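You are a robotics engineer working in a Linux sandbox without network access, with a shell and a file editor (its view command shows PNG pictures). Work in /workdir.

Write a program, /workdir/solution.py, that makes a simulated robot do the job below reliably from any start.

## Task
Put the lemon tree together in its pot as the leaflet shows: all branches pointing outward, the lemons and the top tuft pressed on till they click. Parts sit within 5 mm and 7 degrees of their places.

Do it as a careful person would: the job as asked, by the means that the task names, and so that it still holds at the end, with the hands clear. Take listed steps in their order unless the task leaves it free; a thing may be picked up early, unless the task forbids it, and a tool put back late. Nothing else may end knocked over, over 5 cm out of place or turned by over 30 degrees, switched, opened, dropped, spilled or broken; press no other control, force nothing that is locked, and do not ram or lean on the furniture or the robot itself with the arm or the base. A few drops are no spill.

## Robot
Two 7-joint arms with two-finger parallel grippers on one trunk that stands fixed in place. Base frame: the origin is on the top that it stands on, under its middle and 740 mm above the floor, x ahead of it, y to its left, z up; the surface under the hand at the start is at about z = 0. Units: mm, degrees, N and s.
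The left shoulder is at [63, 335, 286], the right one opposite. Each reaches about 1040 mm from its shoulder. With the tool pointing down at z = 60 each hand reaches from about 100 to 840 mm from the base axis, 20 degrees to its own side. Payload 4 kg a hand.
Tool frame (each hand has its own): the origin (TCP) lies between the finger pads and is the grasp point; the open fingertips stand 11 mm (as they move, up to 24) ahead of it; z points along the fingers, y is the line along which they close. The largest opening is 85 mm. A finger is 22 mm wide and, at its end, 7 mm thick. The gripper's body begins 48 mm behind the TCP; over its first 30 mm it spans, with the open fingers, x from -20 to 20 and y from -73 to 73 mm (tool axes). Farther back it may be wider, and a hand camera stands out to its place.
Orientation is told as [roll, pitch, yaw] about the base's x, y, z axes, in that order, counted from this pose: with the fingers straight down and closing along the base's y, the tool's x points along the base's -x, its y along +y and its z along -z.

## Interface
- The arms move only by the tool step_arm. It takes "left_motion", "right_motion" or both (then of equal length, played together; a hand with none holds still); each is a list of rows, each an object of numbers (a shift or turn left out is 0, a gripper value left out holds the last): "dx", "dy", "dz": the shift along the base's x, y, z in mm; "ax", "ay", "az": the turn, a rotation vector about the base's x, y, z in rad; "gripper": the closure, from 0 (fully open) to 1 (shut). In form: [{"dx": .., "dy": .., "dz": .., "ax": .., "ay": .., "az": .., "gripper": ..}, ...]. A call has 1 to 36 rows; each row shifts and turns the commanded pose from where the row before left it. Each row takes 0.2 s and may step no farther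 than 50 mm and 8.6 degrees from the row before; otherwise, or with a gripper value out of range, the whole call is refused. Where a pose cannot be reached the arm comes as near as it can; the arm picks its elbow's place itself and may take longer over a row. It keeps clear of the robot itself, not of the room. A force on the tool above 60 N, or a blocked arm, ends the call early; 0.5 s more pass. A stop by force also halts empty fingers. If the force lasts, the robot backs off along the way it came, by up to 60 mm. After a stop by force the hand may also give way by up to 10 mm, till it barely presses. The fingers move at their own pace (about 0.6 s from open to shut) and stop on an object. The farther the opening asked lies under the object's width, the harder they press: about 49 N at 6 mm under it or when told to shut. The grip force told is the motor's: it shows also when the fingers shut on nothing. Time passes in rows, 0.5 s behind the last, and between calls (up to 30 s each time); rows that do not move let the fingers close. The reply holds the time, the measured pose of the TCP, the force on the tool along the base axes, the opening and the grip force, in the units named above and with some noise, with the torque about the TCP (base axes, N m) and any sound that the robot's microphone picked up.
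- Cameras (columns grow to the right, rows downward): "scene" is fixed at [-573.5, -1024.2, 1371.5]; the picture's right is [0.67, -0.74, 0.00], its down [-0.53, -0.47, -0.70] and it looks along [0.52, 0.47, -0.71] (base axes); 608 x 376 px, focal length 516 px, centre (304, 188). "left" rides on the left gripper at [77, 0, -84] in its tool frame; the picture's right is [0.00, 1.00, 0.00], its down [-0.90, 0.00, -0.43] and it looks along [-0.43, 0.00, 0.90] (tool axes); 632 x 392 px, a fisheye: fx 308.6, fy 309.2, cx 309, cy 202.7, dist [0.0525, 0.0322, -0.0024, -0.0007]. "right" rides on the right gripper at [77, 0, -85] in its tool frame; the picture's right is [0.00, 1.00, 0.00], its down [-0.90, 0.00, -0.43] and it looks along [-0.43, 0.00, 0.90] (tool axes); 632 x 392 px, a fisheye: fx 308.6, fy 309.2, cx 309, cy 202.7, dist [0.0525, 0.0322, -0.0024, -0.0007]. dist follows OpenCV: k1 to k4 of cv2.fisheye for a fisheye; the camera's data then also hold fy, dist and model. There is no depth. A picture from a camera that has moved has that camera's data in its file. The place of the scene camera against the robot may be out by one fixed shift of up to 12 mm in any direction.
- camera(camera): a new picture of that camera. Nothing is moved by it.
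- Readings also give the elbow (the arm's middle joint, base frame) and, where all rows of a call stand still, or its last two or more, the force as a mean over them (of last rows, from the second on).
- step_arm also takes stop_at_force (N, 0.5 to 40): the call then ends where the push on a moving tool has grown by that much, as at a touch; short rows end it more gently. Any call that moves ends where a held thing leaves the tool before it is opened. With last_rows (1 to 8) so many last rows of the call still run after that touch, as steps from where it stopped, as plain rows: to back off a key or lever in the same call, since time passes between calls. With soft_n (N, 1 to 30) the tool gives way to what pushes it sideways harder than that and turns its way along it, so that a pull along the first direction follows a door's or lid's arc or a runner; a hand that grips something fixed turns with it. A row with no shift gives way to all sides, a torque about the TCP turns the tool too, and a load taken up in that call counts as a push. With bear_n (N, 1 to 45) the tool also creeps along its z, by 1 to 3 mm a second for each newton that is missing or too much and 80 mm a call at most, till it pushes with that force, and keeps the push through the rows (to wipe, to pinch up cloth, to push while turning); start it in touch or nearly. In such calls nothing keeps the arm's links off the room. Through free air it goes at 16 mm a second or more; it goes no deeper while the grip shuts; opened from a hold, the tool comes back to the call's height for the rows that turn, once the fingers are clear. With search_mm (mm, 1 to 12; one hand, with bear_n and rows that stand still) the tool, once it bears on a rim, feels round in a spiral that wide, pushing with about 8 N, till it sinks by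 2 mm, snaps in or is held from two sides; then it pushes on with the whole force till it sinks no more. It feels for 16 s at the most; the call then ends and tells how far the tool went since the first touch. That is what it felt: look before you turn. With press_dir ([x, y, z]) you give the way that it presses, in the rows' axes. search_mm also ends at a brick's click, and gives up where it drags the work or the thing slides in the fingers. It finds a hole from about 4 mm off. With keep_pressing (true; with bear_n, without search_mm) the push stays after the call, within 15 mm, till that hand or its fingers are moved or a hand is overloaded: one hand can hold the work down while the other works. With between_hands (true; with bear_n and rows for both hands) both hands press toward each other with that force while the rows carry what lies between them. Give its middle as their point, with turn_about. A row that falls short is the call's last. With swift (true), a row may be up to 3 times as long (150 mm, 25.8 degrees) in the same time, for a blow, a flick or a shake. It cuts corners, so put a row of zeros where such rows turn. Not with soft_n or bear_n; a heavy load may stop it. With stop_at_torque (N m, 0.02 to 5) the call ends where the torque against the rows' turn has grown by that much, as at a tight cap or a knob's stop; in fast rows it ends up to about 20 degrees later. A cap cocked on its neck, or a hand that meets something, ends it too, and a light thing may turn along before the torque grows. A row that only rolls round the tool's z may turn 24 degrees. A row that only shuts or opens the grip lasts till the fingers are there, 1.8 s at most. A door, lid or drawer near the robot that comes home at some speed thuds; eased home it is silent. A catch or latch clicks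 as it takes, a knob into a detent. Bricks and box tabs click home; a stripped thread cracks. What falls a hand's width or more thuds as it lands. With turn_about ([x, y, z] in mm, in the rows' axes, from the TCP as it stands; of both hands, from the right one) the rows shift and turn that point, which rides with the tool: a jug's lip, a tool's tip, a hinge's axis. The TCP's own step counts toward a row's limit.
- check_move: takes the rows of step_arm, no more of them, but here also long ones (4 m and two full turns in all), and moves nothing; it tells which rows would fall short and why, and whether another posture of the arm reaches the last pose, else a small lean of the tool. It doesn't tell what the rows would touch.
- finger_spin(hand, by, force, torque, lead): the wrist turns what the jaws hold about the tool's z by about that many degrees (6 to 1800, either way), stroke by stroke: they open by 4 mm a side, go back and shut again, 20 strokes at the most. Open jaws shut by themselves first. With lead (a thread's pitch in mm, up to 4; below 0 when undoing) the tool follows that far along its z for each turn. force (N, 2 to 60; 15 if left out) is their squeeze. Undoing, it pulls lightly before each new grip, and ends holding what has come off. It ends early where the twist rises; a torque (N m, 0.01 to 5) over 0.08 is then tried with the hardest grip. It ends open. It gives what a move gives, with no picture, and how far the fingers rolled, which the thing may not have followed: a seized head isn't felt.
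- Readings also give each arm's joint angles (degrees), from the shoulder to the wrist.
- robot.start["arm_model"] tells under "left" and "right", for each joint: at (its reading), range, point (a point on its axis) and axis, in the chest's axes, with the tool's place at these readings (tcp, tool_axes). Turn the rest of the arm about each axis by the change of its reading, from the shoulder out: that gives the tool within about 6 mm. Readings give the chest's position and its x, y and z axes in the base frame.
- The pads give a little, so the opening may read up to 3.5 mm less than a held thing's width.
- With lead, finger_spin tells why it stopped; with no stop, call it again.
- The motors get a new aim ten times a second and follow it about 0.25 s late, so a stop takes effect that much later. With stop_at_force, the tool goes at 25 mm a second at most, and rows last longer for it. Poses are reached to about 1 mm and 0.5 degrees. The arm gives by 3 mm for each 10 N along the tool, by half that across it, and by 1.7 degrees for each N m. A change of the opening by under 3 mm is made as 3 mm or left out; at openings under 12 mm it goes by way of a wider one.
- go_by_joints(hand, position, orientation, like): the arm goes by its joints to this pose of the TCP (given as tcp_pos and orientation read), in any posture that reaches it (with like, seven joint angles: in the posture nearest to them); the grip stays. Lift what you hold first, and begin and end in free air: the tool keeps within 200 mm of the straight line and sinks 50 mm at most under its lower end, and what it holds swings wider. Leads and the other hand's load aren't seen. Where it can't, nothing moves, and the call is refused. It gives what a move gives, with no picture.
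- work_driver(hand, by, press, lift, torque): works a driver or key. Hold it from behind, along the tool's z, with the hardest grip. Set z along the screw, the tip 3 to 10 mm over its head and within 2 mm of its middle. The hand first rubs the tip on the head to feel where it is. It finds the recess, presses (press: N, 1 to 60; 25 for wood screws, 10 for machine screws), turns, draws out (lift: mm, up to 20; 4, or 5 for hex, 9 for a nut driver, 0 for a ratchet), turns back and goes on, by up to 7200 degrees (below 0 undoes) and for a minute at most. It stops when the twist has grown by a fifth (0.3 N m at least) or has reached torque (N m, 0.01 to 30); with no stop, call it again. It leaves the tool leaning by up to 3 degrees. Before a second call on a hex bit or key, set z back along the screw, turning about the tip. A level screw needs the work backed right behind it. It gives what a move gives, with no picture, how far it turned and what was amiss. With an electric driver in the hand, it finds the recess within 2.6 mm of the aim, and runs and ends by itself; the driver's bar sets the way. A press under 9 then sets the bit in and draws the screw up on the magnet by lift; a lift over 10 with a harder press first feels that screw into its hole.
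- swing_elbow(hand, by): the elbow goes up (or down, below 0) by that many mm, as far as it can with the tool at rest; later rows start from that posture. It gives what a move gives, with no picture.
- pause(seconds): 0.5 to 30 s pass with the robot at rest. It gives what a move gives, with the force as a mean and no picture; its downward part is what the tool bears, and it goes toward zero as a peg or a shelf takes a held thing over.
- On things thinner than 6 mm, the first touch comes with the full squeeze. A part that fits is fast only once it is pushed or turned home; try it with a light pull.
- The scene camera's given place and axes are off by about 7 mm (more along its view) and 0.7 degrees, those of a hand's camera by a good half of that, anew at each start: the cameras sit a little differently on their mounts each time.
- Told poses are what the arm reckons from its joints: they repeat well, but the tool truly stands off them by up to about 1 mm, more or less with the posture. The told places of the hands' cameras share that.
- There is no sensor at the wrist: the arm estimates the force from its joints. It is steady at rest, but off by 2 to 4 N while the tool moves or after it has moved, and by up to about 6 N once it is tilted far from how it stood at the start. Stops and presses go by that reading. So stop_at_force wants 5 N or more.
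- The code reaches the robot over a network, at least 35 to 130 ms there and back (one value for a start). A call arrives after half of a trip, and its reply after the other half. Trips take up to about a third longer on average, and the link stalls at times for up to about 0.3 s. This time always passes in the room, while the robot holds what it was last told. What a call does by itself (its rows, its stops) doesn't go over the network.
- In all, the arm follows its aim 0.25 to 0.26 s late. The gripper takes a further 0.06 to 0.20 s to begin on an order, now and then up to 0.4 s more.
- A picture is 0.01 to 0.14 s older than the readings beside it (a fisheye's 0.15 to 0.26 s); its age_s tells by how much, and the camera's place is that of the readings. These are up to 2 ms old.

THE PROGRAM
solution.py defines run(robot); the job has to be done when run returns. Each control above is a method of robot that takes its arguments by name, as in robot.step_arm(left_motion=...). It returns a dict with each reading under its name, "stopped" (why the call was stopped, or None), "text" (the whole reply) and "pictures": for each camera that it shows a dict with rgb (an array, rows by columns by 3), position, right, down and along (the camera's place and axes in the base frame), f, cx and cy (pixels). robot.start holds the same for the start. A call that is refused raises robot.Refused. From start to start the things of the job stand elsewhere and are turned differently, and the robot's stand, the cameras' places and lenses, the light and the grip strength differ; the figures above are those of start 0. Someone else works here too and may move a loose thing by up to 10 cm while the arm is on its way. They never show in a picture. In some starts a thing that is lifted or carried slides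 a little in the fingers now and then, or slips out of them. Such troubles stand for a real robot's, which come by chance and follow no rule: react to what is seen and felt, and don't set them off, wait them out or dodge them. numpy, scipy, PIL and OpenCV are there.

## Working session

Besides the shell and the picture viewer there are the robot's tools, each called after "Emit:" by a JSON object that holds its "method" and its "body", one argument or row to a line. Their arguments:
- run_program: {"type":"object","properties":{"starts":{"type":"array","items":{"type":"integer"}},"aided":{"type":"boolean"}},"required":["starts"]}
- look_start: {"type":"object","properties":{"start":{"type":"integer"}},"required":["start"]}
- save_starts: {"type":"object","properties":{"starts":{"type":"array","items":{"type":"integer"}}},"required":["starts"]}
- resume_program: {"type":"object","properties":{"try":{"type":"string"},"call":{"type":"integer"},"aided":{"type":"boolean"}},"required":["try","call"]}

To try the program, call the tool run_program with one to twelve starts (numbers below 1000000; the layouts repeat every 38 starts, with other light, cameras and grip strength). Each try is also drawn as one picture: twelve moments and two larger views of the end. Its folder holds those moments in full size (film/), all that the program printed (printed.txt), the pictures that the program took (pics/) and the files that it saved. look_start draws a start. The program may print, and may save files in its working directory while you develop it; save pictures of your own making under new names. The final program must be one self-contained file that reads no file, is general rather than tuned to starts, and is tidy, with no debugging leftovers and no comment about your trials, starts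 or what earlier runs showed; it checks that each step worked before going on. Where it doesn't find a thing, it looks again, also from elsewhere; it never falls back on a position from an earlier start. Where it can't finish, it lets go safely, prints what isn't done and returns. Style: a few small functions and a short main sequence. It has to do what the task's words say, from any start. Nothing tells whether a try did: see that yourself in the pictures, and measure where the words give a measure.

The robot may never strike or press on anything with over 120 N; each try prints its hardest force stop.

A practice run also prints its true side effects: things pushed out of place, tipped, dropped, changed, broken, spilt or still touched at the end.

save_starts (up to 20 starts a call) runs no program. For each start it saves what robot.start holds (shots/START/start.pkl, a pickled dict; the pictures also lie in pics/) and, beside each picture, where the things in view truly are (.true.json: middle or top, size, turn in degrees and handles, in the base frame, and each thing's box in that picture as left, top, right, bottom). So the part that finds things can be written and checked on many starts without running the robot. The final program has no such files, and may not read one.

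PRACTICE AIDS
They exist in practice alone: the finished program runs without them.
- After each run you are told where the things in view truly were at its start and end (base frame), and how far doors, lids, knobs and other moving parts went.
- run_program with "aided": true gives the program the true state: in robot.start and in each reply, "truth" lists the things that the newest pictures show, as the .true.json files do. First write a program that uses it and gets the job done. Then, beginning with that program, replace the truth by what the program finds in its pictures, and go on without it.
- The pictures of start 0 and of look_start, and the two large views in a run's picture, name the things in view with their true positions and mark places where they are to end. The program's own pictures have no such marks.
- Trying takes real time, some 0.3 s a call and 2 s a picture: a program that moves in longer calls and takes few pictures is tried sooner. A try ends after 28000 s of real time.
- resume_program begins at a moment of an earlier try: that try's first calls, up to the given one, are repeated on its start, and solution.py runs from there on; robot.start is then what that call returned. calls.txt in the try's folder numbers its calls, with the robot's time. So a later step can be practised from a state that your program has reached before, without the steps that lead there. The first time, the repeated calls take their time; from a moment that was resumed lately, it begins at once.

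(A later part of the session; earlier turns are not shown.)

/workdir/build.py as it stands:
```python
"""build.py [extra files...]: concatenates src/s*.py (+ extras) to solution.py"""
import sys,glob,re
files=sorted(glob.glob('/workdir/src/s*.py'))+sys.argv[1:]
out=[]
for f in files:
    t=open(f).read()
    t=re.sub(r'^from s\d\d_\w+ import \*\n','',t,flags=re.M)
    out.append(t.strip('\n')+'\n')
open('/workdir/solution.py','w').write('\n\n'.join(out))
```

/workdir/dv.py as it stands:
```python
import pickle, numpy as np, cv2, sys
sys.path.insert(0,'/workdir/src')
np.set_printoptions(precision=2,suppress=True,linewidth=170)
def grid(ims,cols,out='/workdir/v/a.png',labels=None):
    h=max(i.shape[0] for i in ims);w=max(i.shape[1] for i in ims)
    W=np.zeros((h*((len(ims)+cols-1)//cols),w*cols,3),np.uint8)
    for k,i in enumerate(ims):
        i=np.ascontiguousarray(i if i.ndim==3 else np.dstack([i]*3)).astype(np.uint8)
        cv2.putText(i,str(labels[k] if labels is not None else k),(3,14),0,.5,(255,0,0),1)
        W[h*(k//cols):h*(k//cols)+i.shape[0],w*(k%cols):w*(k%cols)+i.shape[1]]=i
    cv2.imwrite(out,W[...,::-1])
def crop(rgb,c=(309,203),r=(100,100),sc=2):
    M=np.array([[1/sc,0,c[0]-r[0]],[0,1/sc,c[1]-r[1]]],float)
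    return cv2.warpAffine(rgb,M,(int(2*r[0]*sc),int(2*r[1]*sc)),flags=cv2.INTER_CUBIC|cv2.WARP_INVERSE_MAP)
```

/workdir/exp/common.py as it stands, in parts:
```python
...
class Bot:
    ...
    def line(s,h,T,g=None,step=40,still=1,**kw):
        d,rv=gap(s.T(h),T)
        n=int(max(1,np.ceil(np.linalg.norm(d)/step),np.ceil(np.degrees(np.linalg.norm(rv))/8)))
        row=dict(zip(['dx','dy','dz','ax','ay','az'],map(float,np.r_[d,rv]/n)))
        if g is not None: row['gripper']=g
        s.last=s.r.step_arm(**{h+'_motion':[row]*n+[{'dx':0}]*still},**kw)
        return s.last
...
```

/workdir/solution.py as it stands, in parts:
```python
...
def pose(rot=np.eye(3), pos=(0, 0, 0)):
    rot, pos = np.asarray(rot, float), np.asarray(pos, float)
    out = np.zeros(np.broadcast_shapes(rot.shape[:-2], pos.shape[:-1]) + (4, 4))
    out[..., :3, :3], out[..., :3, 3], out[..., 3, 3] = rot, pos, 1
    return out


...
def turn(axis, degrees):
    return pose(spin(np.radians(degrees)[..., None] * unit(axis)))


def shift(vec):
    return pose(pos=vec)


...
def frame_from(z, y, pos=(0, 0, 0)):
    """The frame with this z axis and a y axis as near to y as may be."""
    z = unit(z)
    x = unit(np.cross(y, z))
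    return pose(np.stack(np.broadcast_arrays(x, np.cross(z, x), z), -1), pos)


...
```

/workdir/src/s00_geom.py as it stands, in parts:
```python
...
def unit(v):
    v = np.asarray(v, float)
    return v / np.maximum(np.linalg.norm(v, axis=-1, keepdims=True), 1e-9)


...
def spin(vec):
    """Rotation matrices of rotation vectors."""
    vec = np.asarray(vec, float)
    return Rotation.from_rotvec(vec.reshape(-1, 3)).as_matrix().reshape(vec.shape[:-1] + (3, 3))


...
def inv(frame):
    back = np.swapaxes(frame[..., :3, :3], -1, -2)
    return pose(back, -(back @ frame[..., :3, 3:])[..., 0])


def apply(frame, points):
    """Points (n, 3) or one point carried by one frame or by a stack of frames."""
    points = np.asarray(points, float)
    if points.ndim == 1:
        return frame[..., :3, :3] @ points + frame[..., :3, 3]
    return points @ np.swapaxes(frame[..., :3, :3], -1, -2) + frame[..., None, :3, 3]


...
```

View /workdir/v/a.png

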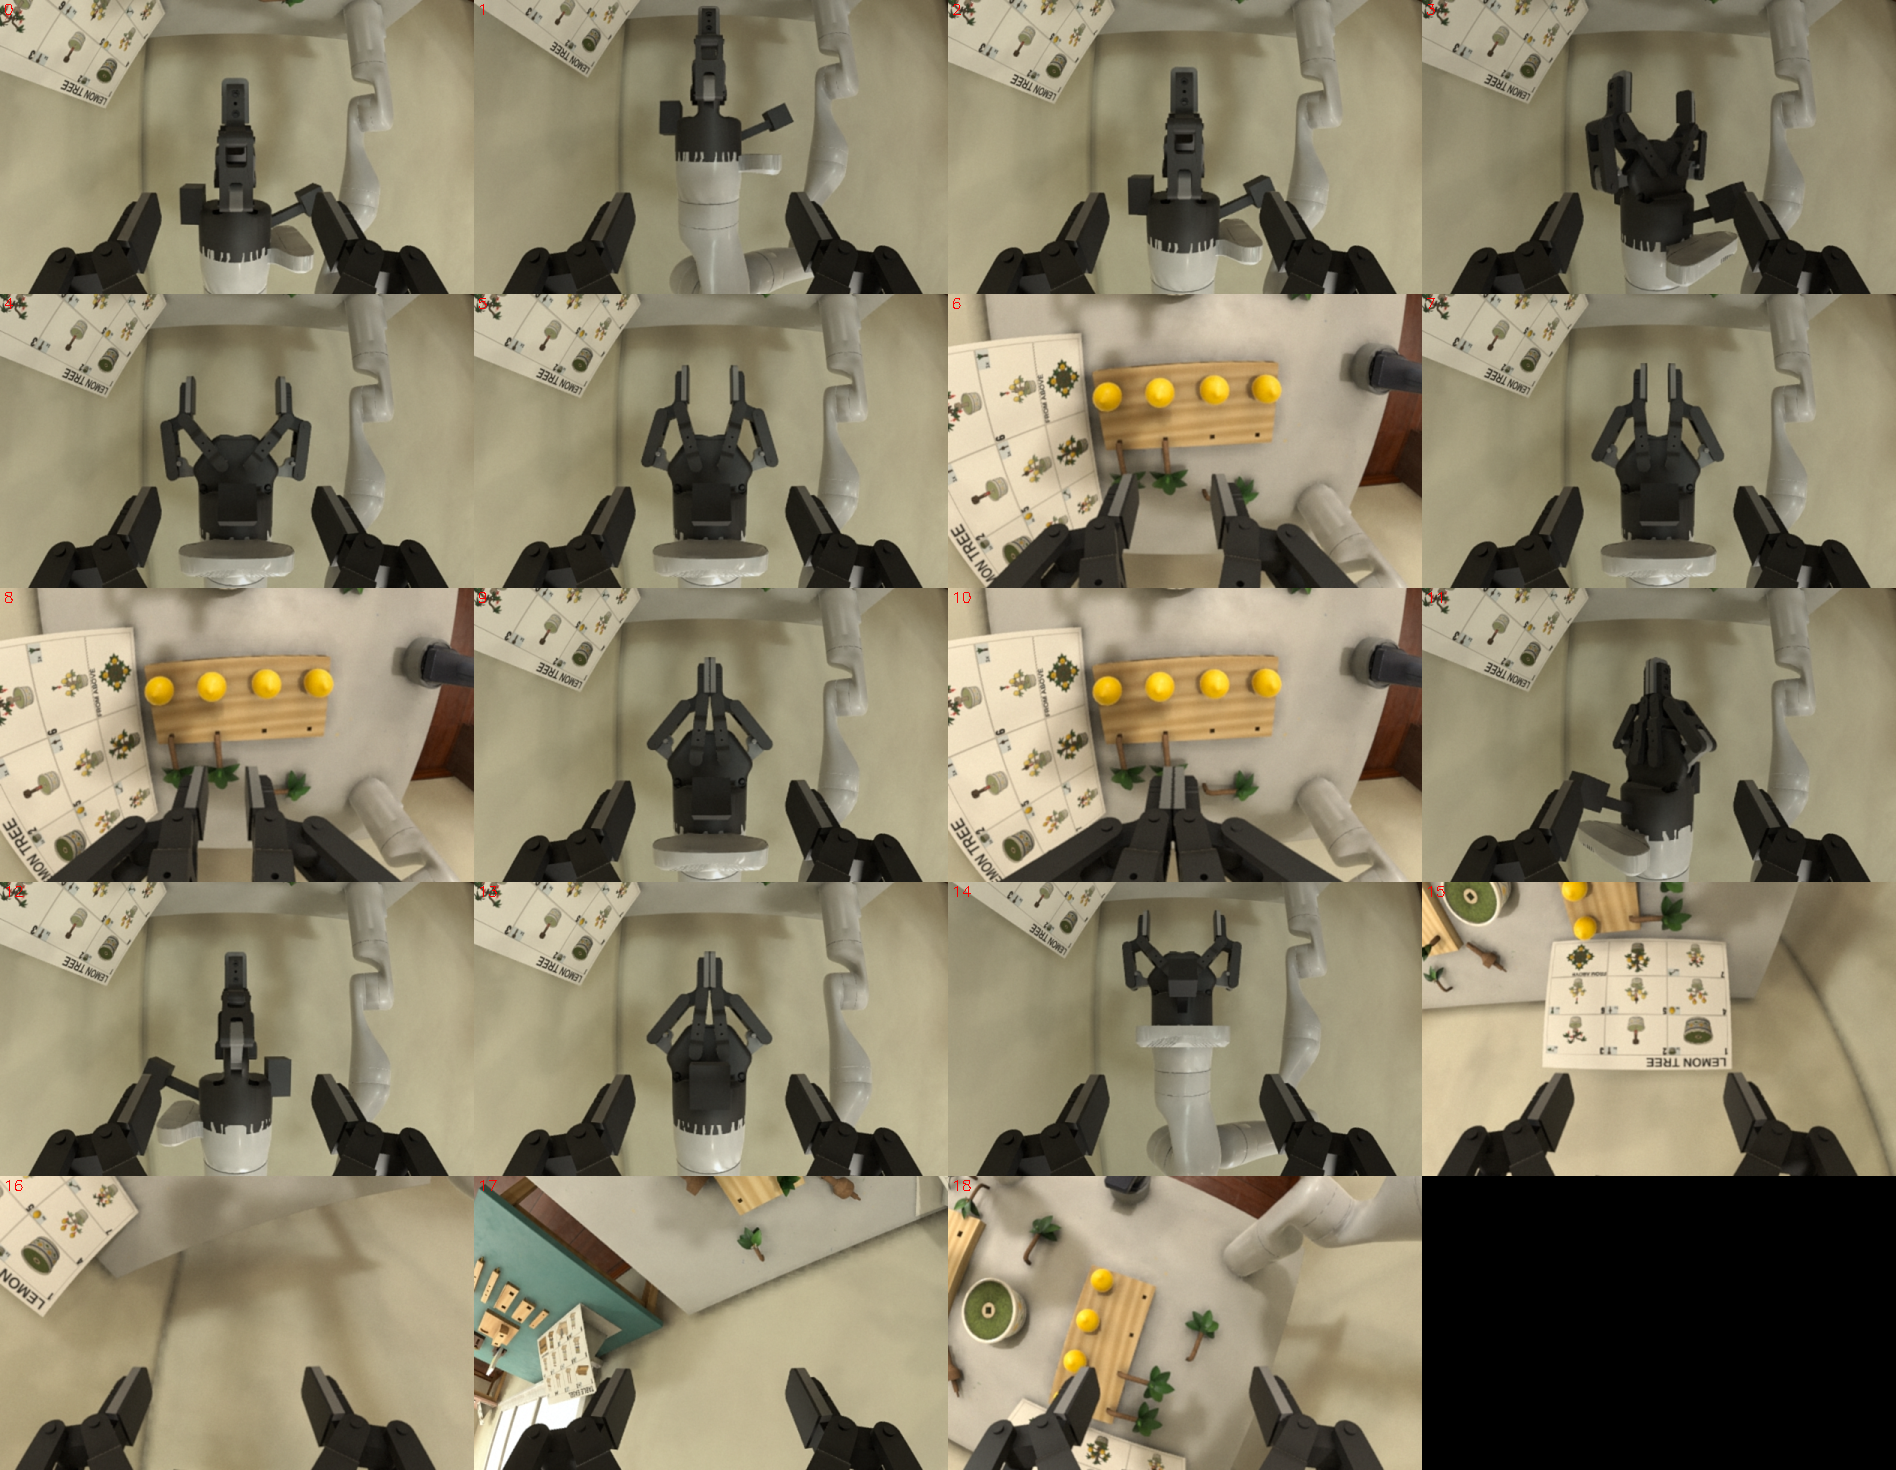

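```bash
cd /workdir
cat > src/s20_view.py <<'EOF'
from s10_kin import *


# ---------------------------------------------------------------- pictures

class Shot:
    """A hand camera's picture, with both tools' poses and openings at that time."""

    def __init__(self, picture, hand, tools, widths, mounts):
        self.hand, self.tools, self.widths, self.mounts = hand, tools, widths, mounts
        self.rgb = np.asarray(picture["rgb"], np.float32)
        self.size = np.array(self.rgb.shape[1::-1])
        self.told = frame_from(picture["along"], picture["down"], picture["position"])
        self.focal = np.array([picture["f"], picture.get("fy", picture["f"])])
        self.centre = np.array([picture["cx"], picture["cy"]])
        self.dist = np.r_[np.asarray(picture["dist"])[::-1], 1]

    @property
    def camera(self):
        return self.told @ self.mounts[self.hand]

    def project(self, points, camera=None):
        """Pixels and distances of points in the base frame."""
        camera = self.camera if camera is None else camera
        local = (points - camera[:3, 3]) @ camera[:3, :3]
        radius = np.maximum(np.hypot(local[..., 0], local[..., 1]), 1e-6)
        angle = np.minimum(np.arctan2(radius, local[..., 2]), 1.5)
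        scale = angle * np.polyval(self.dist, angle ** 2) / radius
        return local[..., :2] * scale[..., None] * self.focal + self.centre, np.hypot(radius, local[..., 2])

    def inside(self, pixels, border=0):
        return ((pixels >= border) & (pixels <= self.size - 1 - border)).all(-1)


def sample(image, pixels):
    """An image's values at an (n, m, 2) array of pixels."""
    return cv2.remap(image, pixels.astype(np.float32), None, cv2.INTER_LINEAR, borderMode=cv2.BORDER_REPLICATE)
EOF
cat >> dv.py <<'EOF'
def rectify(shot,T,x,y,sc=5,grid_=10,camera=None):
    """picture drawn on the plane z=0 of frame T; x,y ranges; y up"""
    from s00_geom import apply
    xs=np.arange(x[0],x[1],1/sc); ys=np.arange(y[1],y[0],-1/sc)
    P=np.stack(np.broadcast_arrays(xs[None],ys[:,None],0),-1)
    px,_=shot.project(P@T[:3,:3].T+T[:3,3],camera)
    im=cv2.remap(shot.rgb,px.astype(np.float32),None,cv2.INTER_CUBIC)
    im=np.clip(255*(np.clip(im,0,255)/255)**.75,0,255).astype(np.uint8)
    if grid_:
        o=im.copy()
        for gx in np.arange(np.ceil(x[0]/grid_)*grid_,x[1],grid_):
            u=int(round((gx-x[0])*sc)); cv2.line(o,(u,0),(u,im.shape[0]),(0,255,255),1); cv2.putText(im,str(int(gx)),(u-8,im.shape[0]-4),0,.35,(255,0,0))
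        for gy in np.arange(np.ceil(y[0]/grid_)*grid_,y[1],grid_):
            v=int(round((y[1]-gy)*sc)); cv2.line(o,(0,v),(im.shape[1],v),(0,255,255),1); cv2.putText(im,str(int(gy)),(2,v+4),0,.35,(255,0,0))
        im=(im*.75+o*.25).astype(np.uint8)
    return im
def load(run,mounts=None):
    from s20_view import Shot
    import glob
    S=pickle.load(open(glob.glob(f'/workdir/runs/{run:03d}_*/shots.pkl')[0],'rb'))
    mounts=mounts or {h:np.eye(4) for h in ('left','right')}
    out=[]
    for s in S:
        o=Shot(s['pic'],s['hand'],s['tools'],s['width'],mounts); o.tag=s['tag']; o.truth=s.get('truth'); out.append(o)
    return out
EOF
python3 -c "
from dv import *
from s20_view import *
S=load(3)
P=shift([400,-152,0])@turn(Z,21)
ims=[rectify(S[8],P@shift([0,0,75]),(-70,70),(-70,70),4.4),rectify(S[39],P@shift([0,0,75]),(-70,70),(-70,70),4.4)]
ims+=[crop(S[i]['pic']['rgb'] if 0 else S[i].rgb.astype(np.uint8),r=(125,125),sc=2.46) for i in (9,)]
S4=load(4)
for i,a in [(1,0),(4,1),(9,1)]:
    T=S4[i].tools['left']@(pose(np.c_[X,Z,-Y]) if a==0 else pose(np.c_[Y,Z,X]))
    ims.append(rectify(S4[i],T,(-100,105),(-175,30),3))
grid(ims,3)
"
```

```text
(no output)
```

View /workdir/v/a.png

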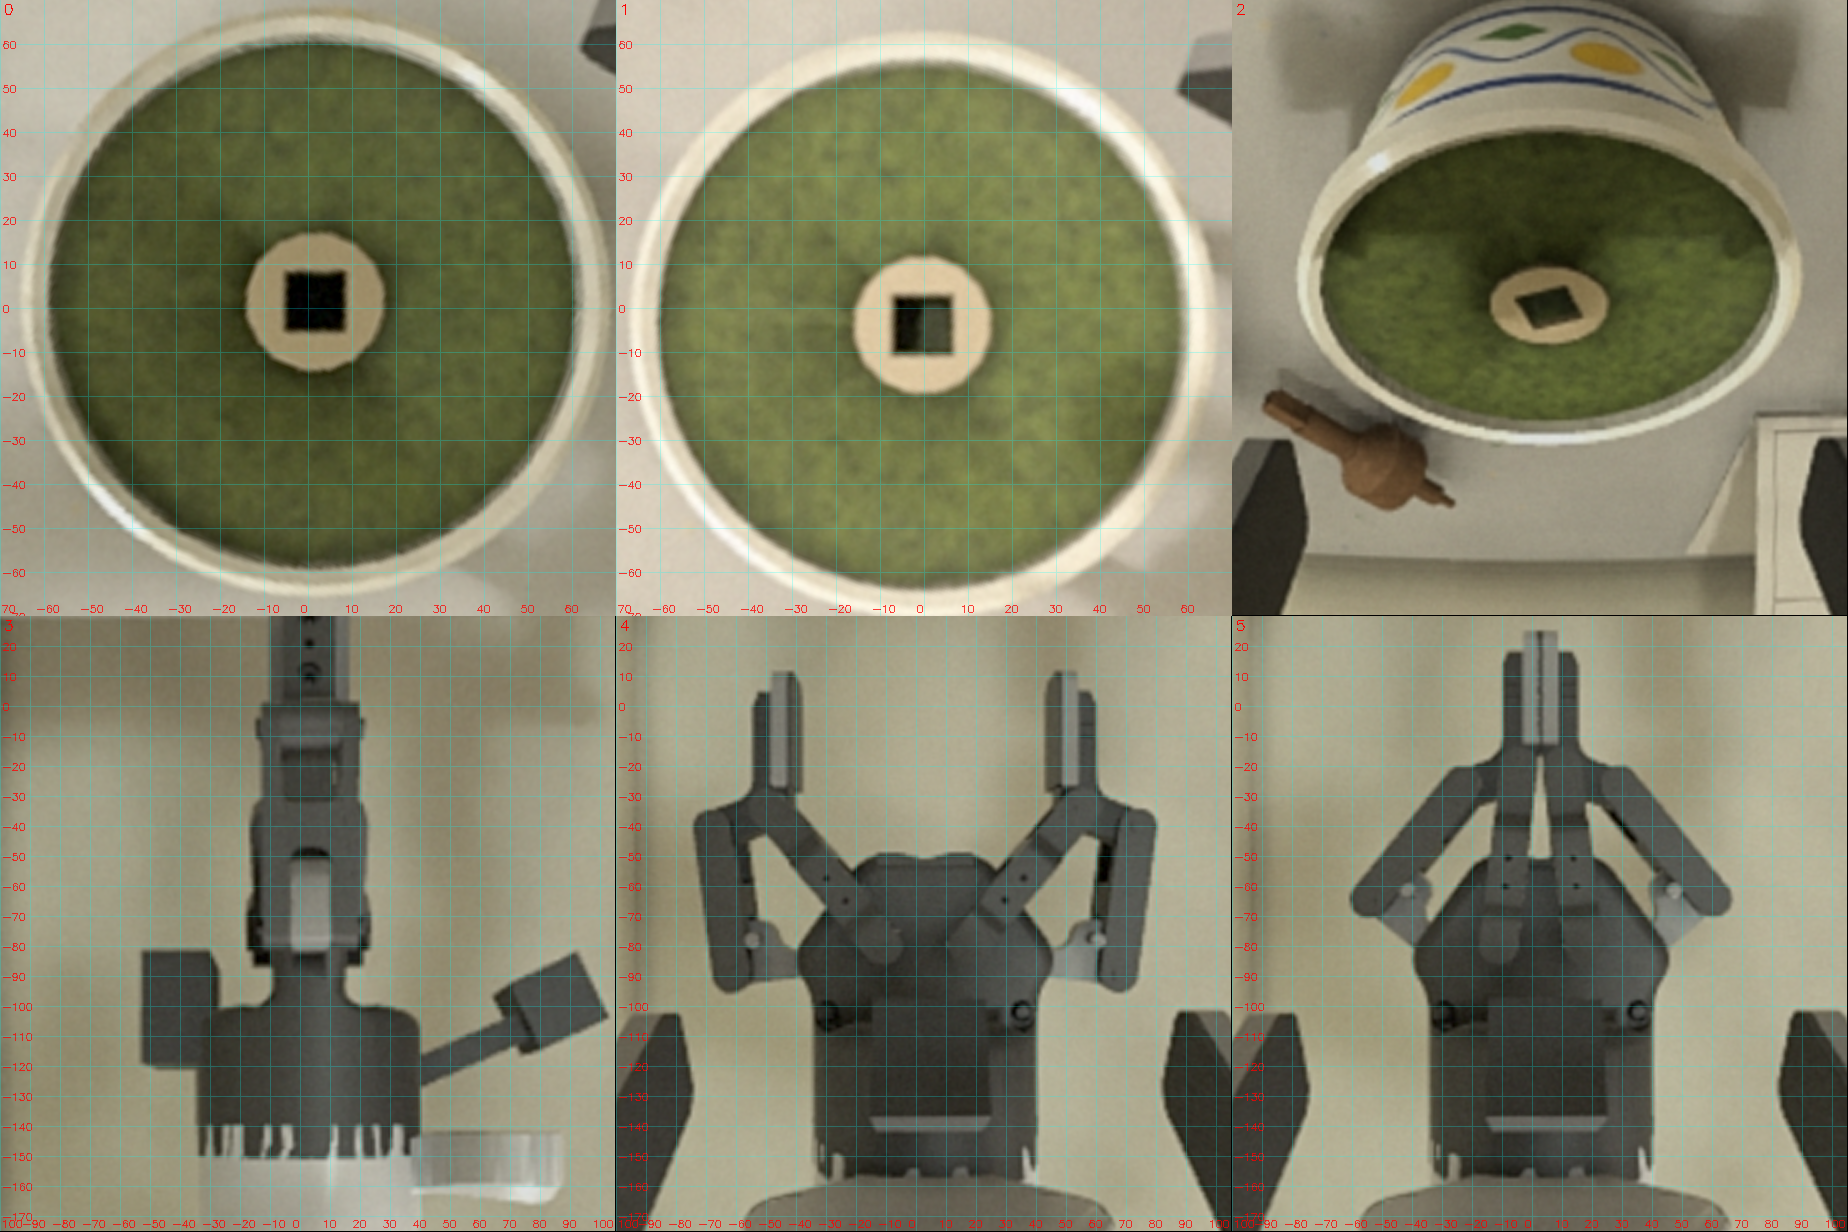

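```bash
cd /workdir
cat > src/s15_shape.py <<'EOF'
from s10_kin import *


# ---------------------------------------------------------------- shapes

BARK, LEAF, PEEL, WOOD, DARK, PLAIN = range(6)


def ring(radius, sides=24):
    angle = np.arange(sides) * 2 * np.pi / sides
    return radius * np.c_[np.cos(angle), np.sin(angle), np.zeros(sides)]


def square(width, depth=None):
    return np.array([[1, 1, 0], [-1, 1, 0], [-1, -1, 0], [1, -1, 0]]) * [width / 2, (depth or width) / 2, 0]


def spread(a, b, spacing):
    """Evenly spaced points on the segments from a to b, and the segment that each lies on."""
    counts = np.maximum(1, np.ceil(np.linalg.norm(b - a, axis=1) / spacing)).astype(int)
    index = np.repeat(np.arange(len(a)), counts)
    share = (np.arange(len(index)) - np.repeat(np.cumsum(counts) - counts, counts) + 0.5) / counts[index]
    return a[index] + share[:, None] * (b - a)[index], index, share, counts[index]


def thin_out(points, spacing):
    """Indices of one point for each cell of this size."""
    cells = np.floor(points / spacing).astype(np.int64) @ [1 << 40, 1 << 20, 1]
    return np.unique(cells, return_index=True)[1]


class Shape:
    """A rigid form: coloured surface points, and edge samples that show where their two faces part."""

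    def __init__(self, grain=1.5):
        self.grain = grain
        self.points, self.colours = np.zeros((0, 3)), np.zeros(0, int)
        self.edges, self.edge_colours = np.zeros((0, 5, 3)), np.zeros(0, int)

    def add_edges(self, a, b, out, face1, face2, colour):
        a, b, out, face1, face2 = (v.reshape(-1, 3) for v in np.broadcast_arrays(a, b, out, face1, face2))
        place, i, _, counts = spread(a, b, 1.7 * self.grain)
        rows = np.stack([place, (b - a)[i] / counts[:, None], out[i], face1[i], face2[i]], 1)
        self.edges = np.concatenate([self.edges, rows])
        self.edge_colours = np.r_[self.edge_colours, np.full(len(rows), colour)]

    def add_surface(self, grid, colour):
        """Points all over a grid of quadrangles."""
        a, b, c, d = (v.reshape(-1, 3) for v in (grid[:-1, :-1], grid[1:, :-1], grid[:-1, 1:], grid[1:, 1:]))
        left, i, share, _ = spread(a, b, self.grain * 0.7)
        points = spread(left, c[i] + share[:, None] * (d - c)[i], self.grain * 0.7)[0]
        points = points[thin_out(points, self.grain)]
        self.points, self.colours = np.r_[self.points, points], np.r_[self.colours, np.full(len(points), colour)]

    def skin(self, rings, colour):
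        """A closed body through a row of rings, which run anticlockwise about its length."""
        rings = np.array(rings, float)
        rings = np.concatenate([rings[:1] * 0.01 + rings[0].mean(0) * 0.99, rings,
                                rings[-1:] * 0.01 + rings[-1].mean(0) * 0.99])
        ahead = np.roll(rings, -1, 1)
        self.add_surface(np.concatenate([rings, rings[:, :1]], 1), colour)
        if colour != PLAIN:
            faces = unit(np.cross(ahead[1:] - rings[:-1], rings[1:] - ahead[:-1]))
            beside = np.roll(faces, 1, 1)[1:-1]
            self.add_edges(rings[1:-2], rings[2:-1], faces[1:-1] + beside, faces[1:-1], beside, colour)
            self.add_edges(rings[1:-1], ahead[1:-1], faces[:-1] + faces[1:], faces[:-1], faces[1:], colour)
        return self

    def lathe(self, profile, colour, at=(0, 0, 0), sides=24):
        return self.skin([ring(radius, sides) + z * Z + at for z, radius in profile], colour)

    def box(self, low, high, colour):
        low, high = np.array(low, float), np.array(high, float)
        base = square(*(high - low)[:2]) + (low + high) / 2 * [1, 1, 0]
        return self.skin([base + low[2] * Z, base + high[2] * Z], colour)

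    def tenon(self, width, length, chamfer):
        return self.skin([square(width - 2 * chamfer) - length * Z, square(width) - (length - 2 * chamfer) * Z,
                          square(width)], BARK)

    def stem(self, path):
        """A round stem through rows of x, z and radius."""
        centres = np.array([[x, 0, z] for x, z, _ in path], float)
        frames = frame_from(np.gradient(centres, axis=0), Y, centres)
        return self.skin([apply(frame, ring(row[2], 16)) for frame, row in zip(frames, path)], BARK)

    def mark(self, outline, dark_inside=True):
        """The border between a dark and a light patch on a level face."""
        ahead = np.roll(outline, -1, 0)
        out = np.cross(ahead - outline, Z) * (1 if dark_inside else -1)
        self.add_edges(outline, ahead, out, Z, -Z, DARK)
        return self

    def leaf(self, base, tip, width, arch, roll=0.0, cup=0.0):
        """A pointed leaf, arched along its midrib and cupped across it."""
        base, tip = np.array(base, float), np.array(tip, float)
        side, up = (frame_from(tip - base, np.cross(Z, tip - base)) @ turn(Z, roll))[:3, [1, 0]].T * [[1], [-1]]
        t, across = np.linspace(0, 1, 13)[:, None, None], np.linspace(-1, 1, 5)[None, :, None]
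        half = width / 2 * np.sin(np.pi * t ** 0.85) ** 0.8
        grid = base + t * (tip - base) + 4 * t * (1 - t) * arch * up + half * (across * side + cup * abs(across) * up)
        self.add_surface(grid, LEAF)
        for rim, sign in ((grid[:, 0], -1), (grid[:, -1], 1)):
            self.add_edges(rim[1:-1], rim[2:], sign * side, up, -up, LEAF)
        return self
EOF
cat > src/s25_fit.py <<'EOF'
from s20_view import *
from s15_shape import *


# ---------------------------------------------------------------- fitting shapes to pictures

class Thing:
    """A shape with a pose: in the base frame, or in the tool frame of the hand that holds it."""

    def __init__(self, shape, frame, hand=None):
        self.shape, self.frame, self.hand = shape, frame, hand

    def placed(self, tools):
        return tools[self.hand] @ self.frame if self.hand else self.frame


def depth_map(shot, points, cell=3):
    """The distance of the nearest of these points behind each cell of the picture."""
    pixels, dist = shot.project(points)
    keep = shot.inside(pixels)
    depth = np.full(shot.size[::-1] // cell + 1, 1e4, np.float32)
    np.minimum.at(depth, tuple((pixels[keep, ::-1] / cell).astype(int).T), dist[keep].astype(np.float32))
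    return cv2.morphologyEx(depth, cv2.MORPH_OPEN, np.ones((3, 3)))


def visible(shot, pixels, dist, depth, slack, cell=3):
    cells = np.clip((pixels / cell).astype(int), 0, (shot.size - 1) // cell)
    return shot.inside(pixels, 5) & (dist < depth[cells[..., 1], cells[..., 0]] + slack)


def outline(shot, shape, frame, camera, depth):
    """The shape's edges that this picture should show: places, outward normals, lengths in pixels, colours."""
    sight = shape.edges[:, 0] - apply(inv(frame), camera[:3, 3])
    facing = np.einsum("nfk,nk->nf", shape.edges[:, 3:], unit(sight))
    keep = (facing[:, 0] * facing[:, 1] < 0) & ((shape.edge_colours != DARK) | (facing[:, 0] < -0.3))
    edges, sight = shape.edges[keep], sight[keep]
    normal = np.cross(unit(sight), edges[:, 1])
    normal *= np.sign((normal * edges[:, 2]).sum(1))[:, None]
    places = apply(frame, edges[:, 0])
    pixels, dist = shot.project(places, camera)
    seen = visible(shot, pixels, dist, depth, 12)
    length = np.linalg.norm(normal, axis=1) * shot.focal[0] / dist
    return places[seen], unit(normal[seen]) @ frame[:3, :3].T, length[seen], shape.edge_colours[keep][seen]


def find_edges(shot, camera, places, normals, colours, reach):
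    """How many pixels outward from each place its edge really lies, and how clear that edge is."""
    pixels, dist = shot.project(places, camera)
    step = (shot.project(places + normals * dist[:, None] / shot.focal[0], camera)[0] - pixels)[:, None]
    offsets = np.arange(-reach - 3, reach + 4.0)
    profile = np.zeros((len(places), len(offsets)), np.float32)
    for colour in np.unique(colours):
        rows = colours == colour
        profile[rows] = sample(shot.maps[colour], pixels[rows, None] + offsets[:, None] * step[rows])
    drop = ndimage.correlate1d(profile, np.array([1, 2, 1, 0, -1, -2, -1]) / 4, axis=1)[:, 3:-3]
    best = np.argmax(np.minimum(drop, 0.7 + 0.1 * drop) * (1 - 0.5 * (offsets[3:-3] / reach) ** 2), 1)
    found, clear = offsets[3:-3][best], np.clip(2.5 * drop[np.arange(len(best)), best] - 0.5, 0, 1)
    for _ in range(2):
        rgb = sample(shot.rgb, pixels[:, None] + (found[:, None] + np.arange(-2.5, 2.6, 0.5))[..., None] * step)
        outer = rgb[:, -2:].mean(1)
        contrast = rgb[:, :2].mean(1) - outer
        share = np.einsum("nsk,nk->ns", rgb[:, 2:-2] - outer[:, None], contrast) / ((contrast ** 2).sum(1)[:, None] + 1)
        found = found + np.clip(0.5 * share.sum(1) - 1.75, -1, 1)
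    return found, clear * np.clip(np.linalg.norm(contrast, axis=1) / 25, 0, 1)
EOF
cat > geo.py <<'EOF'
"""dev: shape-parameter bundle adjustment"""
from dv import *
from s25_fit import *
def rough_maps(shot,white):
    c=np.log(cv2.GaussianBlur(shot.rgb,(0,0),.7)+4)-np.log(white)
    rg=c[...,0]-c[...,1]; gb=c[...,1]-c[...,2]; l=c.mean(-1)
    sg=lambda x:1/(1+np.exp(-x))
    shot.maps={BARK:sg((rg-.17)*25)*sg((rg-.55*gb)*25),LEAF:sg((-rg-.08)*25),PEEL:sg((gb-1.0)*6),WOOD:sg((gb-.2)*15),DARK:-l*1.0}
def nudge(T,d): return pose(spin(d[3:])@T[:3,:3],T[:3,3]+d[:3])
def draw(shot,things,sc=3,r=(110,100),c=None,meas=True):
    pts=np.concatenate([apply(t.placed(shot.tools),t.shape.points) for t in things])
    if c is None: c=shot.project(apply(things[0].placed(shot.tools),things[0].shape.points).mean(0))[0]
    im=crop(np.clip(255*(shot.rgb/255)**.8,0,255).astype(np.uint8),c,r,sc); depth=depth_map(shot,pts)
    for t in things:
        P,N,L,C=outline(shot,t.shape,t.placed(shot.tools),shot.camera,depth)
        if not len(P): continue
        for u,k in zip((shot.project(P)[0]-c+r)*sc,C):
            cv2.circle(im,tuple(np.round(u*16).astype(int)),12,[(0,255,255),(255,0,255),(0,0,255),(0,0,255),(255,255,0)][k],-1,cv2.LINE_AA,4)
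    return im
def bundle(items,make,x0,sig,iters=8,reach0=8,free_shot=0.0,verbose=True):
    """make(x)->list of (shot,shape,frame,camera). Gauss-Newton on x, edges topologically fixed."""
    x=np.array(x0,float); sig=np.array(sig,float)
    for it in range(iters):
        reach=max(2,int(round(reach0*.65**it)))
        base=make(x); obs=[]
        for shot,shape,frame,cam in base:
            depth=depth_map(shot,apply(shot.camera@inv(cam)@frame,shape.points))
            P,N,L,C=outline(shot,shape,frame,cam,depth)
            if len(P)==0: obs.append(None); continue
            s,w=find_edges(shot,cam,P,N,C,reach)
            idx=cKDTree(apply(frame,shape.edges[:,0])).query(P)[1]
            Pc=apply(inv(cam),P); Nc=N@cam[:3,:3]; d=np.linalg.norm(Pc,axis=1)
            obs.append((idx,Nc*(shot.focal[0]/d)[:,None],Pc,s,w*np.minimum(L,4)/4))
        def res(b):
            out=[]
            for (shot,shape,frame,cam),(_,sh0,_,_),o in zip(b,base,obs):
                if o is None: continue
                if len(shape.edges)==len(sh0.edges): E=shape.edges[o[0],0]
                else: raise ValueError
                out.append(((apply(inv(cam)@frame,E)-o[2])*o[1]).sum(1))
            return np.concatenate(out)
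        J=[]
        for k in range(len(x)):
            for h in (1e-4*sig[k],-1e-4*sig[k]):
                e=x.copy(); e[k]+=h
                try: J.append(res(make(e))/h); break
                except ValueError: pass
            else: J.append(np.zeros_like(res(base)))
        J=np.array(J).T; s=np.concatenate([o[3] for o in obs if o]); w0=np.concatenate([o[4] for o in obs if o]); d=np.zeros(len(x))
        for _ in range(5):
            w=w0/(1+((s-J@d)/(.25*reach))**2)
            H=J.T@(J*w[:,None])+np.diag(1/sig**2); d=np.linalg.solve(H,J.T@(w*s)-(x-x0)/sig**2)
        x=x+d
    if verbose: print('n',w0.sum().round(),'rms',np.sqrt((w*(s-J@d)**2).sum()/w.sum()).round(2),'inl',(w.sum()/w0.sum()).round(2))
    return x
EOF
cat > g1.py <<'EOF'
from geo import *
S=load(3)
for s in S: rough_maps(s,np.array([160,155,138.]) if s.hand=='right' else np.array([185,173,158.]))
pots=[s for s in S if s.tag=='pot']
def potshape(r,w): return Shape().lathe([(-6,r),(0,r)],PLAIN).mark(ring(r),False).mark(square(w))
def make(x):
    sh=potshape(x[0],x[1]); F=shift(x[2:5])@turn(Z,x[5]); M={'left':nudge(np.eye(4),x[6:12]),'right':nudge(np.eye(4),x[12:18])}
    return [(s,sh,F,s.told@M[s.hand]) for s in pots]
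x=bundle(None,make,[15.5,14,400,-152,76,21]+[0]*12,[1,1,5,5,5,5]+[4,4,4,.01,.01,.01]*2,reach0=12)
print(x[:6]); 
for k in (6,12): print(x[k:k+3],np.degrees(x[k+3:k+6]))
M={'left':nudge(np.eye(4),x[6:12]),'right':nudge(np.eye(4),x[12:18])}
pickle.dump(M,open('mount0.pkl','wb'))
for s,sh,F,cam in make(x):
    y=bundle(None,lambda y:[(s,sh,F,cam@shift(y))],[0,0,0],[3,3,3],iters=3,reach0=3,verbose=False); print(s.hand,y,end=' | ')
EOF
python3 g1.py
```

```text
n 1260.0 rms 0.26 inl 0.79
[  15.79   13.97  400.69 -152.33   74.52   20.93]
[ 2.94  0.21 -2.23] [ 0.07  0.14 -0.03]
[-2.06 -0.2  -1.35] [ 0.04 -0.11 -0.1 ]
right [0.14 0.17 0.25] | right [ 0.07  0.2  -0.06] | right [ 0.08  0.22 -0.16] | right [ 0.12 -0.19 -0.55] | right [ 0.07 -0.27 -0.61] | right [-0.14 -0.23 -0.06] | right [-0.33  0.03  0.77] | right [-0.07 -0.01  0.22] | right [0.11 0.13 0.34] | right [-0.12 -0.03  0.56] | right [-0.24 -0.05  0.  ] | right [ 0.16 -0.02 -0.2 ] | left [ 0.02 -0.16  0.32] | left [-0.06 -0.13 -0.06] | left [-0.14  0.01 -0.35] | left [-0.3   0.15 -0.68] | left [-0.02  0.35 -0.38] | left [ 0.19  0.02 -0.35] | left [0.26 0.24 0.77] | left [0.23 0.02 0.12] | left [-0.02 -0.23 -0.28] | left [-0.07 -0.02  0.72] | left [-0.1  -0.01 -0.07] | 
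```

```bash
cd /workdir; cat > g2.py <<'EOF'
from geo import *
M=pickle.load(open('mount0.pkl','rb')); S=load(3,M)
def axis_plane(s,c,ax):
    n=unit(s.camera[:3,3]-c); n=unit(n-ax*(n@ax)); return pose(np.c_[ax,np.cross(n,ax),n],c)
def d(az,el): return np.array([np.cos(np.radians(el))*np.cos(np.radians(az)),np.cos(np.radians(el))*np.sin(np.radians(az)),np.sin(np.radians(el))])
ims=[rectify(S[12],axis_plane(S[12],np.array([583,-241,21.]),d(35,0)),(-75,75),(-30,30),6),
rectify(S[21],axis_plane(S[21],np.array([391,-509,18.]),d(17,10)),(-75,75),(-30,30),6)]
def side(c,yaw,tilt): return shift(c)@turn(Z,yaw)@turn(Y,tilt)@pose(np.c_[X,Z,-Y])
ims+=[rectify(S[25],side([632,-468,20],178,20),(-75,75),(-42,42),6),rectify(S[42],side([211,-142,20],180,9),(-75,75),(-42,42),6)]
ims+=[rectify(S[29],axis_plane(S[29],np.array([490,-345,72.]),Z),(-75,75),(-30,30),6),rectify(S[51],axis_plane(S[51],np.array([256,52,61.]),Z),(-75,75),(-30,30),6)]
grid(ims,2)
EOF
python3 g2.py
```

```text
(no output)
```

View /workdir/v/a.png

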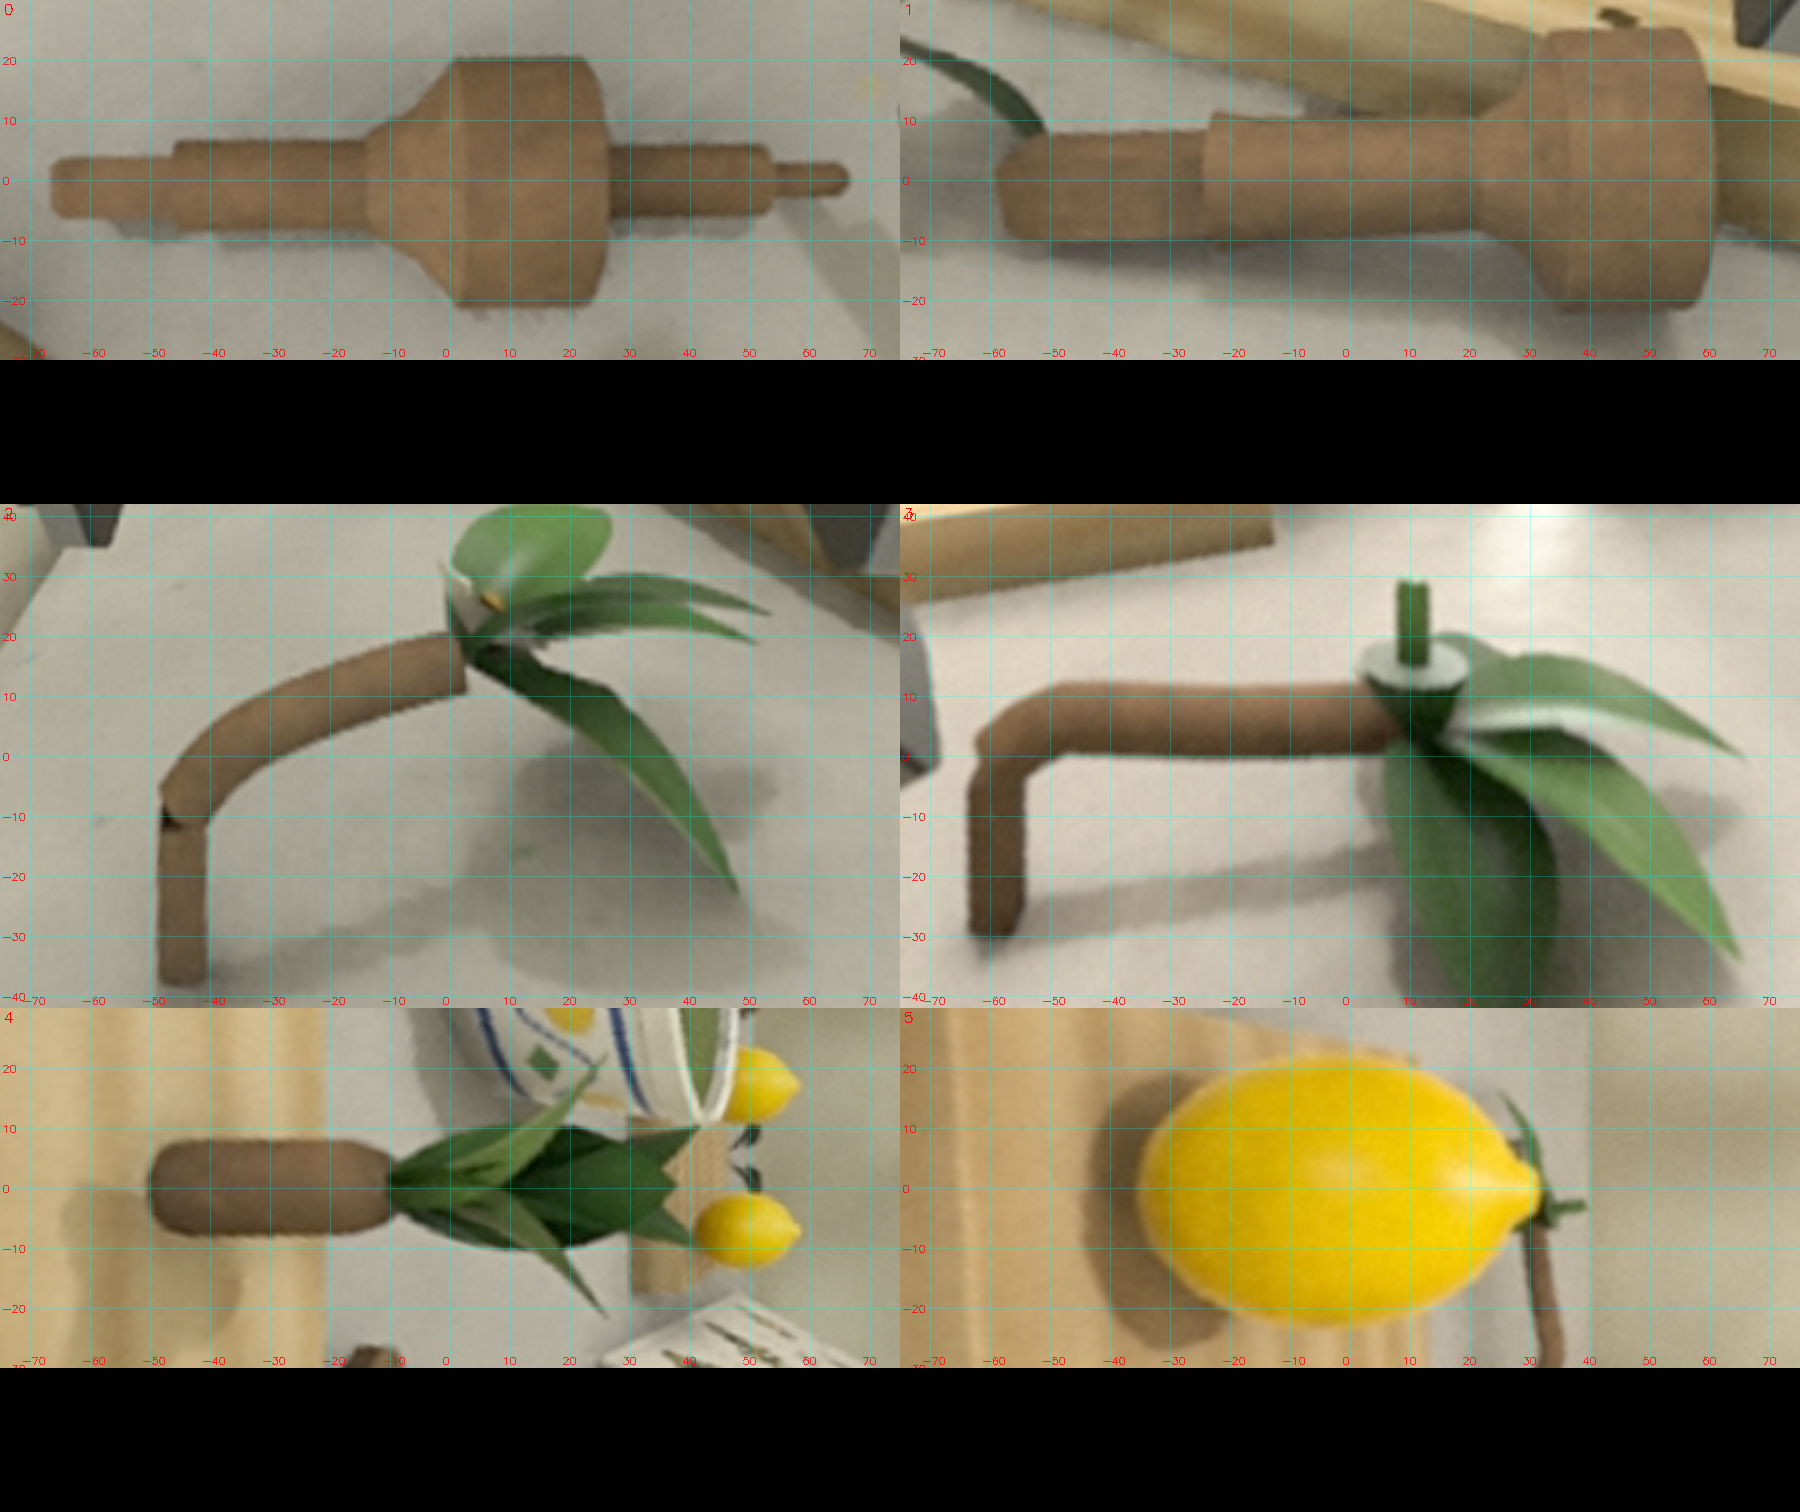

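```bash
cd /workdir; cat > g3.py <<'EOF'
from geo import *
M=pickle.load(open('mount0.pkl','rb')); S=load(3,M)
for s in S: rough_maps(s,np.array([160,155,138.]) if s.hand=='right' else np.array([185,173,158.]))
def fitshape(shots,build,p0,ps,F0,reach0=6,iters=7):
    n=len(p0); cache={}
    def make(x):
        k=tuple(x[:n])
        if k not in cache: cache[k]=build(x[:n])
        F=nudge(F0,x[n:n+6])
        return [(s,cache[k],F,s.camera@shift(x[n+6+3*i:n+9+3*i])) for i,s in enumerate(shots)]
    x=bundle(None,make,list(p0)+[0]*(6+3*len(shots)),list(ps)+[4,4,4,.2,.2,.2]+[.15]*3*len(shots),iters=iters,reach0=reach0)
    print(x[:n],x[n:n+3],np.degrees(x[n+3:n+6]))
    F=nudge(F0,x[n:n+6]); t=Thing(build(x[:n]),F)
    return x[:n],F,[draw(s,[t],sc=2,r=(115,100)) for s in shots]
def thick(p):
    w,L,ch,r0,r1,r2,z2,r3,z3,R,z4,z5,wc,ws,rs=p
    s=Shape().tenon(w,L,ch).lathe([(0,r0),(10,r1),(z2,r2),(z3,r3),(z4,R),(z5,R)],BARK).mark(square(wc)+z5*Z)
    for k in range(4): s.mark(apply(turn(Z,90*k),square(ws)+[rs,0,z5]))
    return s
def thin(p):
    w,L,ch,r0,r2,z2,r3,z3,R,z4,z5,r6,z6,rp,zp,ws,rs=p
    s=Shape().tenon(w,L,ch).lathe([(0,r0),(z2,r2),(z3,r3),(z4,R),(z5,R)],BARK).lathe([(z5,r6),(z6,r6)],BARK).lathe([(z6,rp),(zp-1.5,rp),(zp,rp-1.5)],BARK)
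    for k in range(4): s.mark(apply(turn(Z,90*k+45),square(ws)+[rs,0,z5]))
    return s
if __name__=='__main__':
    F=shift([391,-509,18])@turn(Z,17+4)@turn(Y,80)@turn(Z,0)@shift([0,0,-24])
    p,F,a=fitshape(S[18:24],thick,[13.4,32,1,11.5,10,9.5,44,13,50,24,58,80,10,8,16],[1,.01,.5]+[2]*12,F,10); print(F)
    F=shift([583,-241,21])@turn(Z,35)@turn(Y,90)@shift([0,0,-44])
    p,F,b=fitshape(S[12:18],thin,[9.4,22,.7,7.5,7,32,11,38,21,46,68,6,97,2.5,110,8,13.5],[1,.01,.5]+[2]*14,F); print(F)
    grid(a+b,4)
EOF
python3 g3.py
```

```text
n 741.0 rms 0.26 inl 0.78
[13.97 32.    1.51 11.86 10.47  9.46 44.57 12.74 51.11 23.74 57.28 78.55 10.55  8.54 15.89] [0.17 0.56 0.61] [-13.7   -5.14  -3.9 ]
[[   0.25   -0.28    0.93  369.1 ]
 [  -0.18    0.93    0.33 -516.91]
 [  -0.95   -0.25    0.17   14.44]
 [   0.      0.      0.      1.  ]]
n 729.0 rms 0.28 inl 0.76
[  9.97  22.     1.39   7.76   7.53  28.42  12.93  37.71  20.8   44.25  65.14   6.08  95.14   2.99 109.22   8.72  13.63] [ 0.56 -0.45  0.62] [-0.22 -0.09  0.52]
[[   0.     -0.58    0.81  547.52]
 [  -0.      0.81    0.58 -266.69]
 [  -1.     -0.     -0.     21.62]
 [   0.      0.      0.      1.  ]]
```

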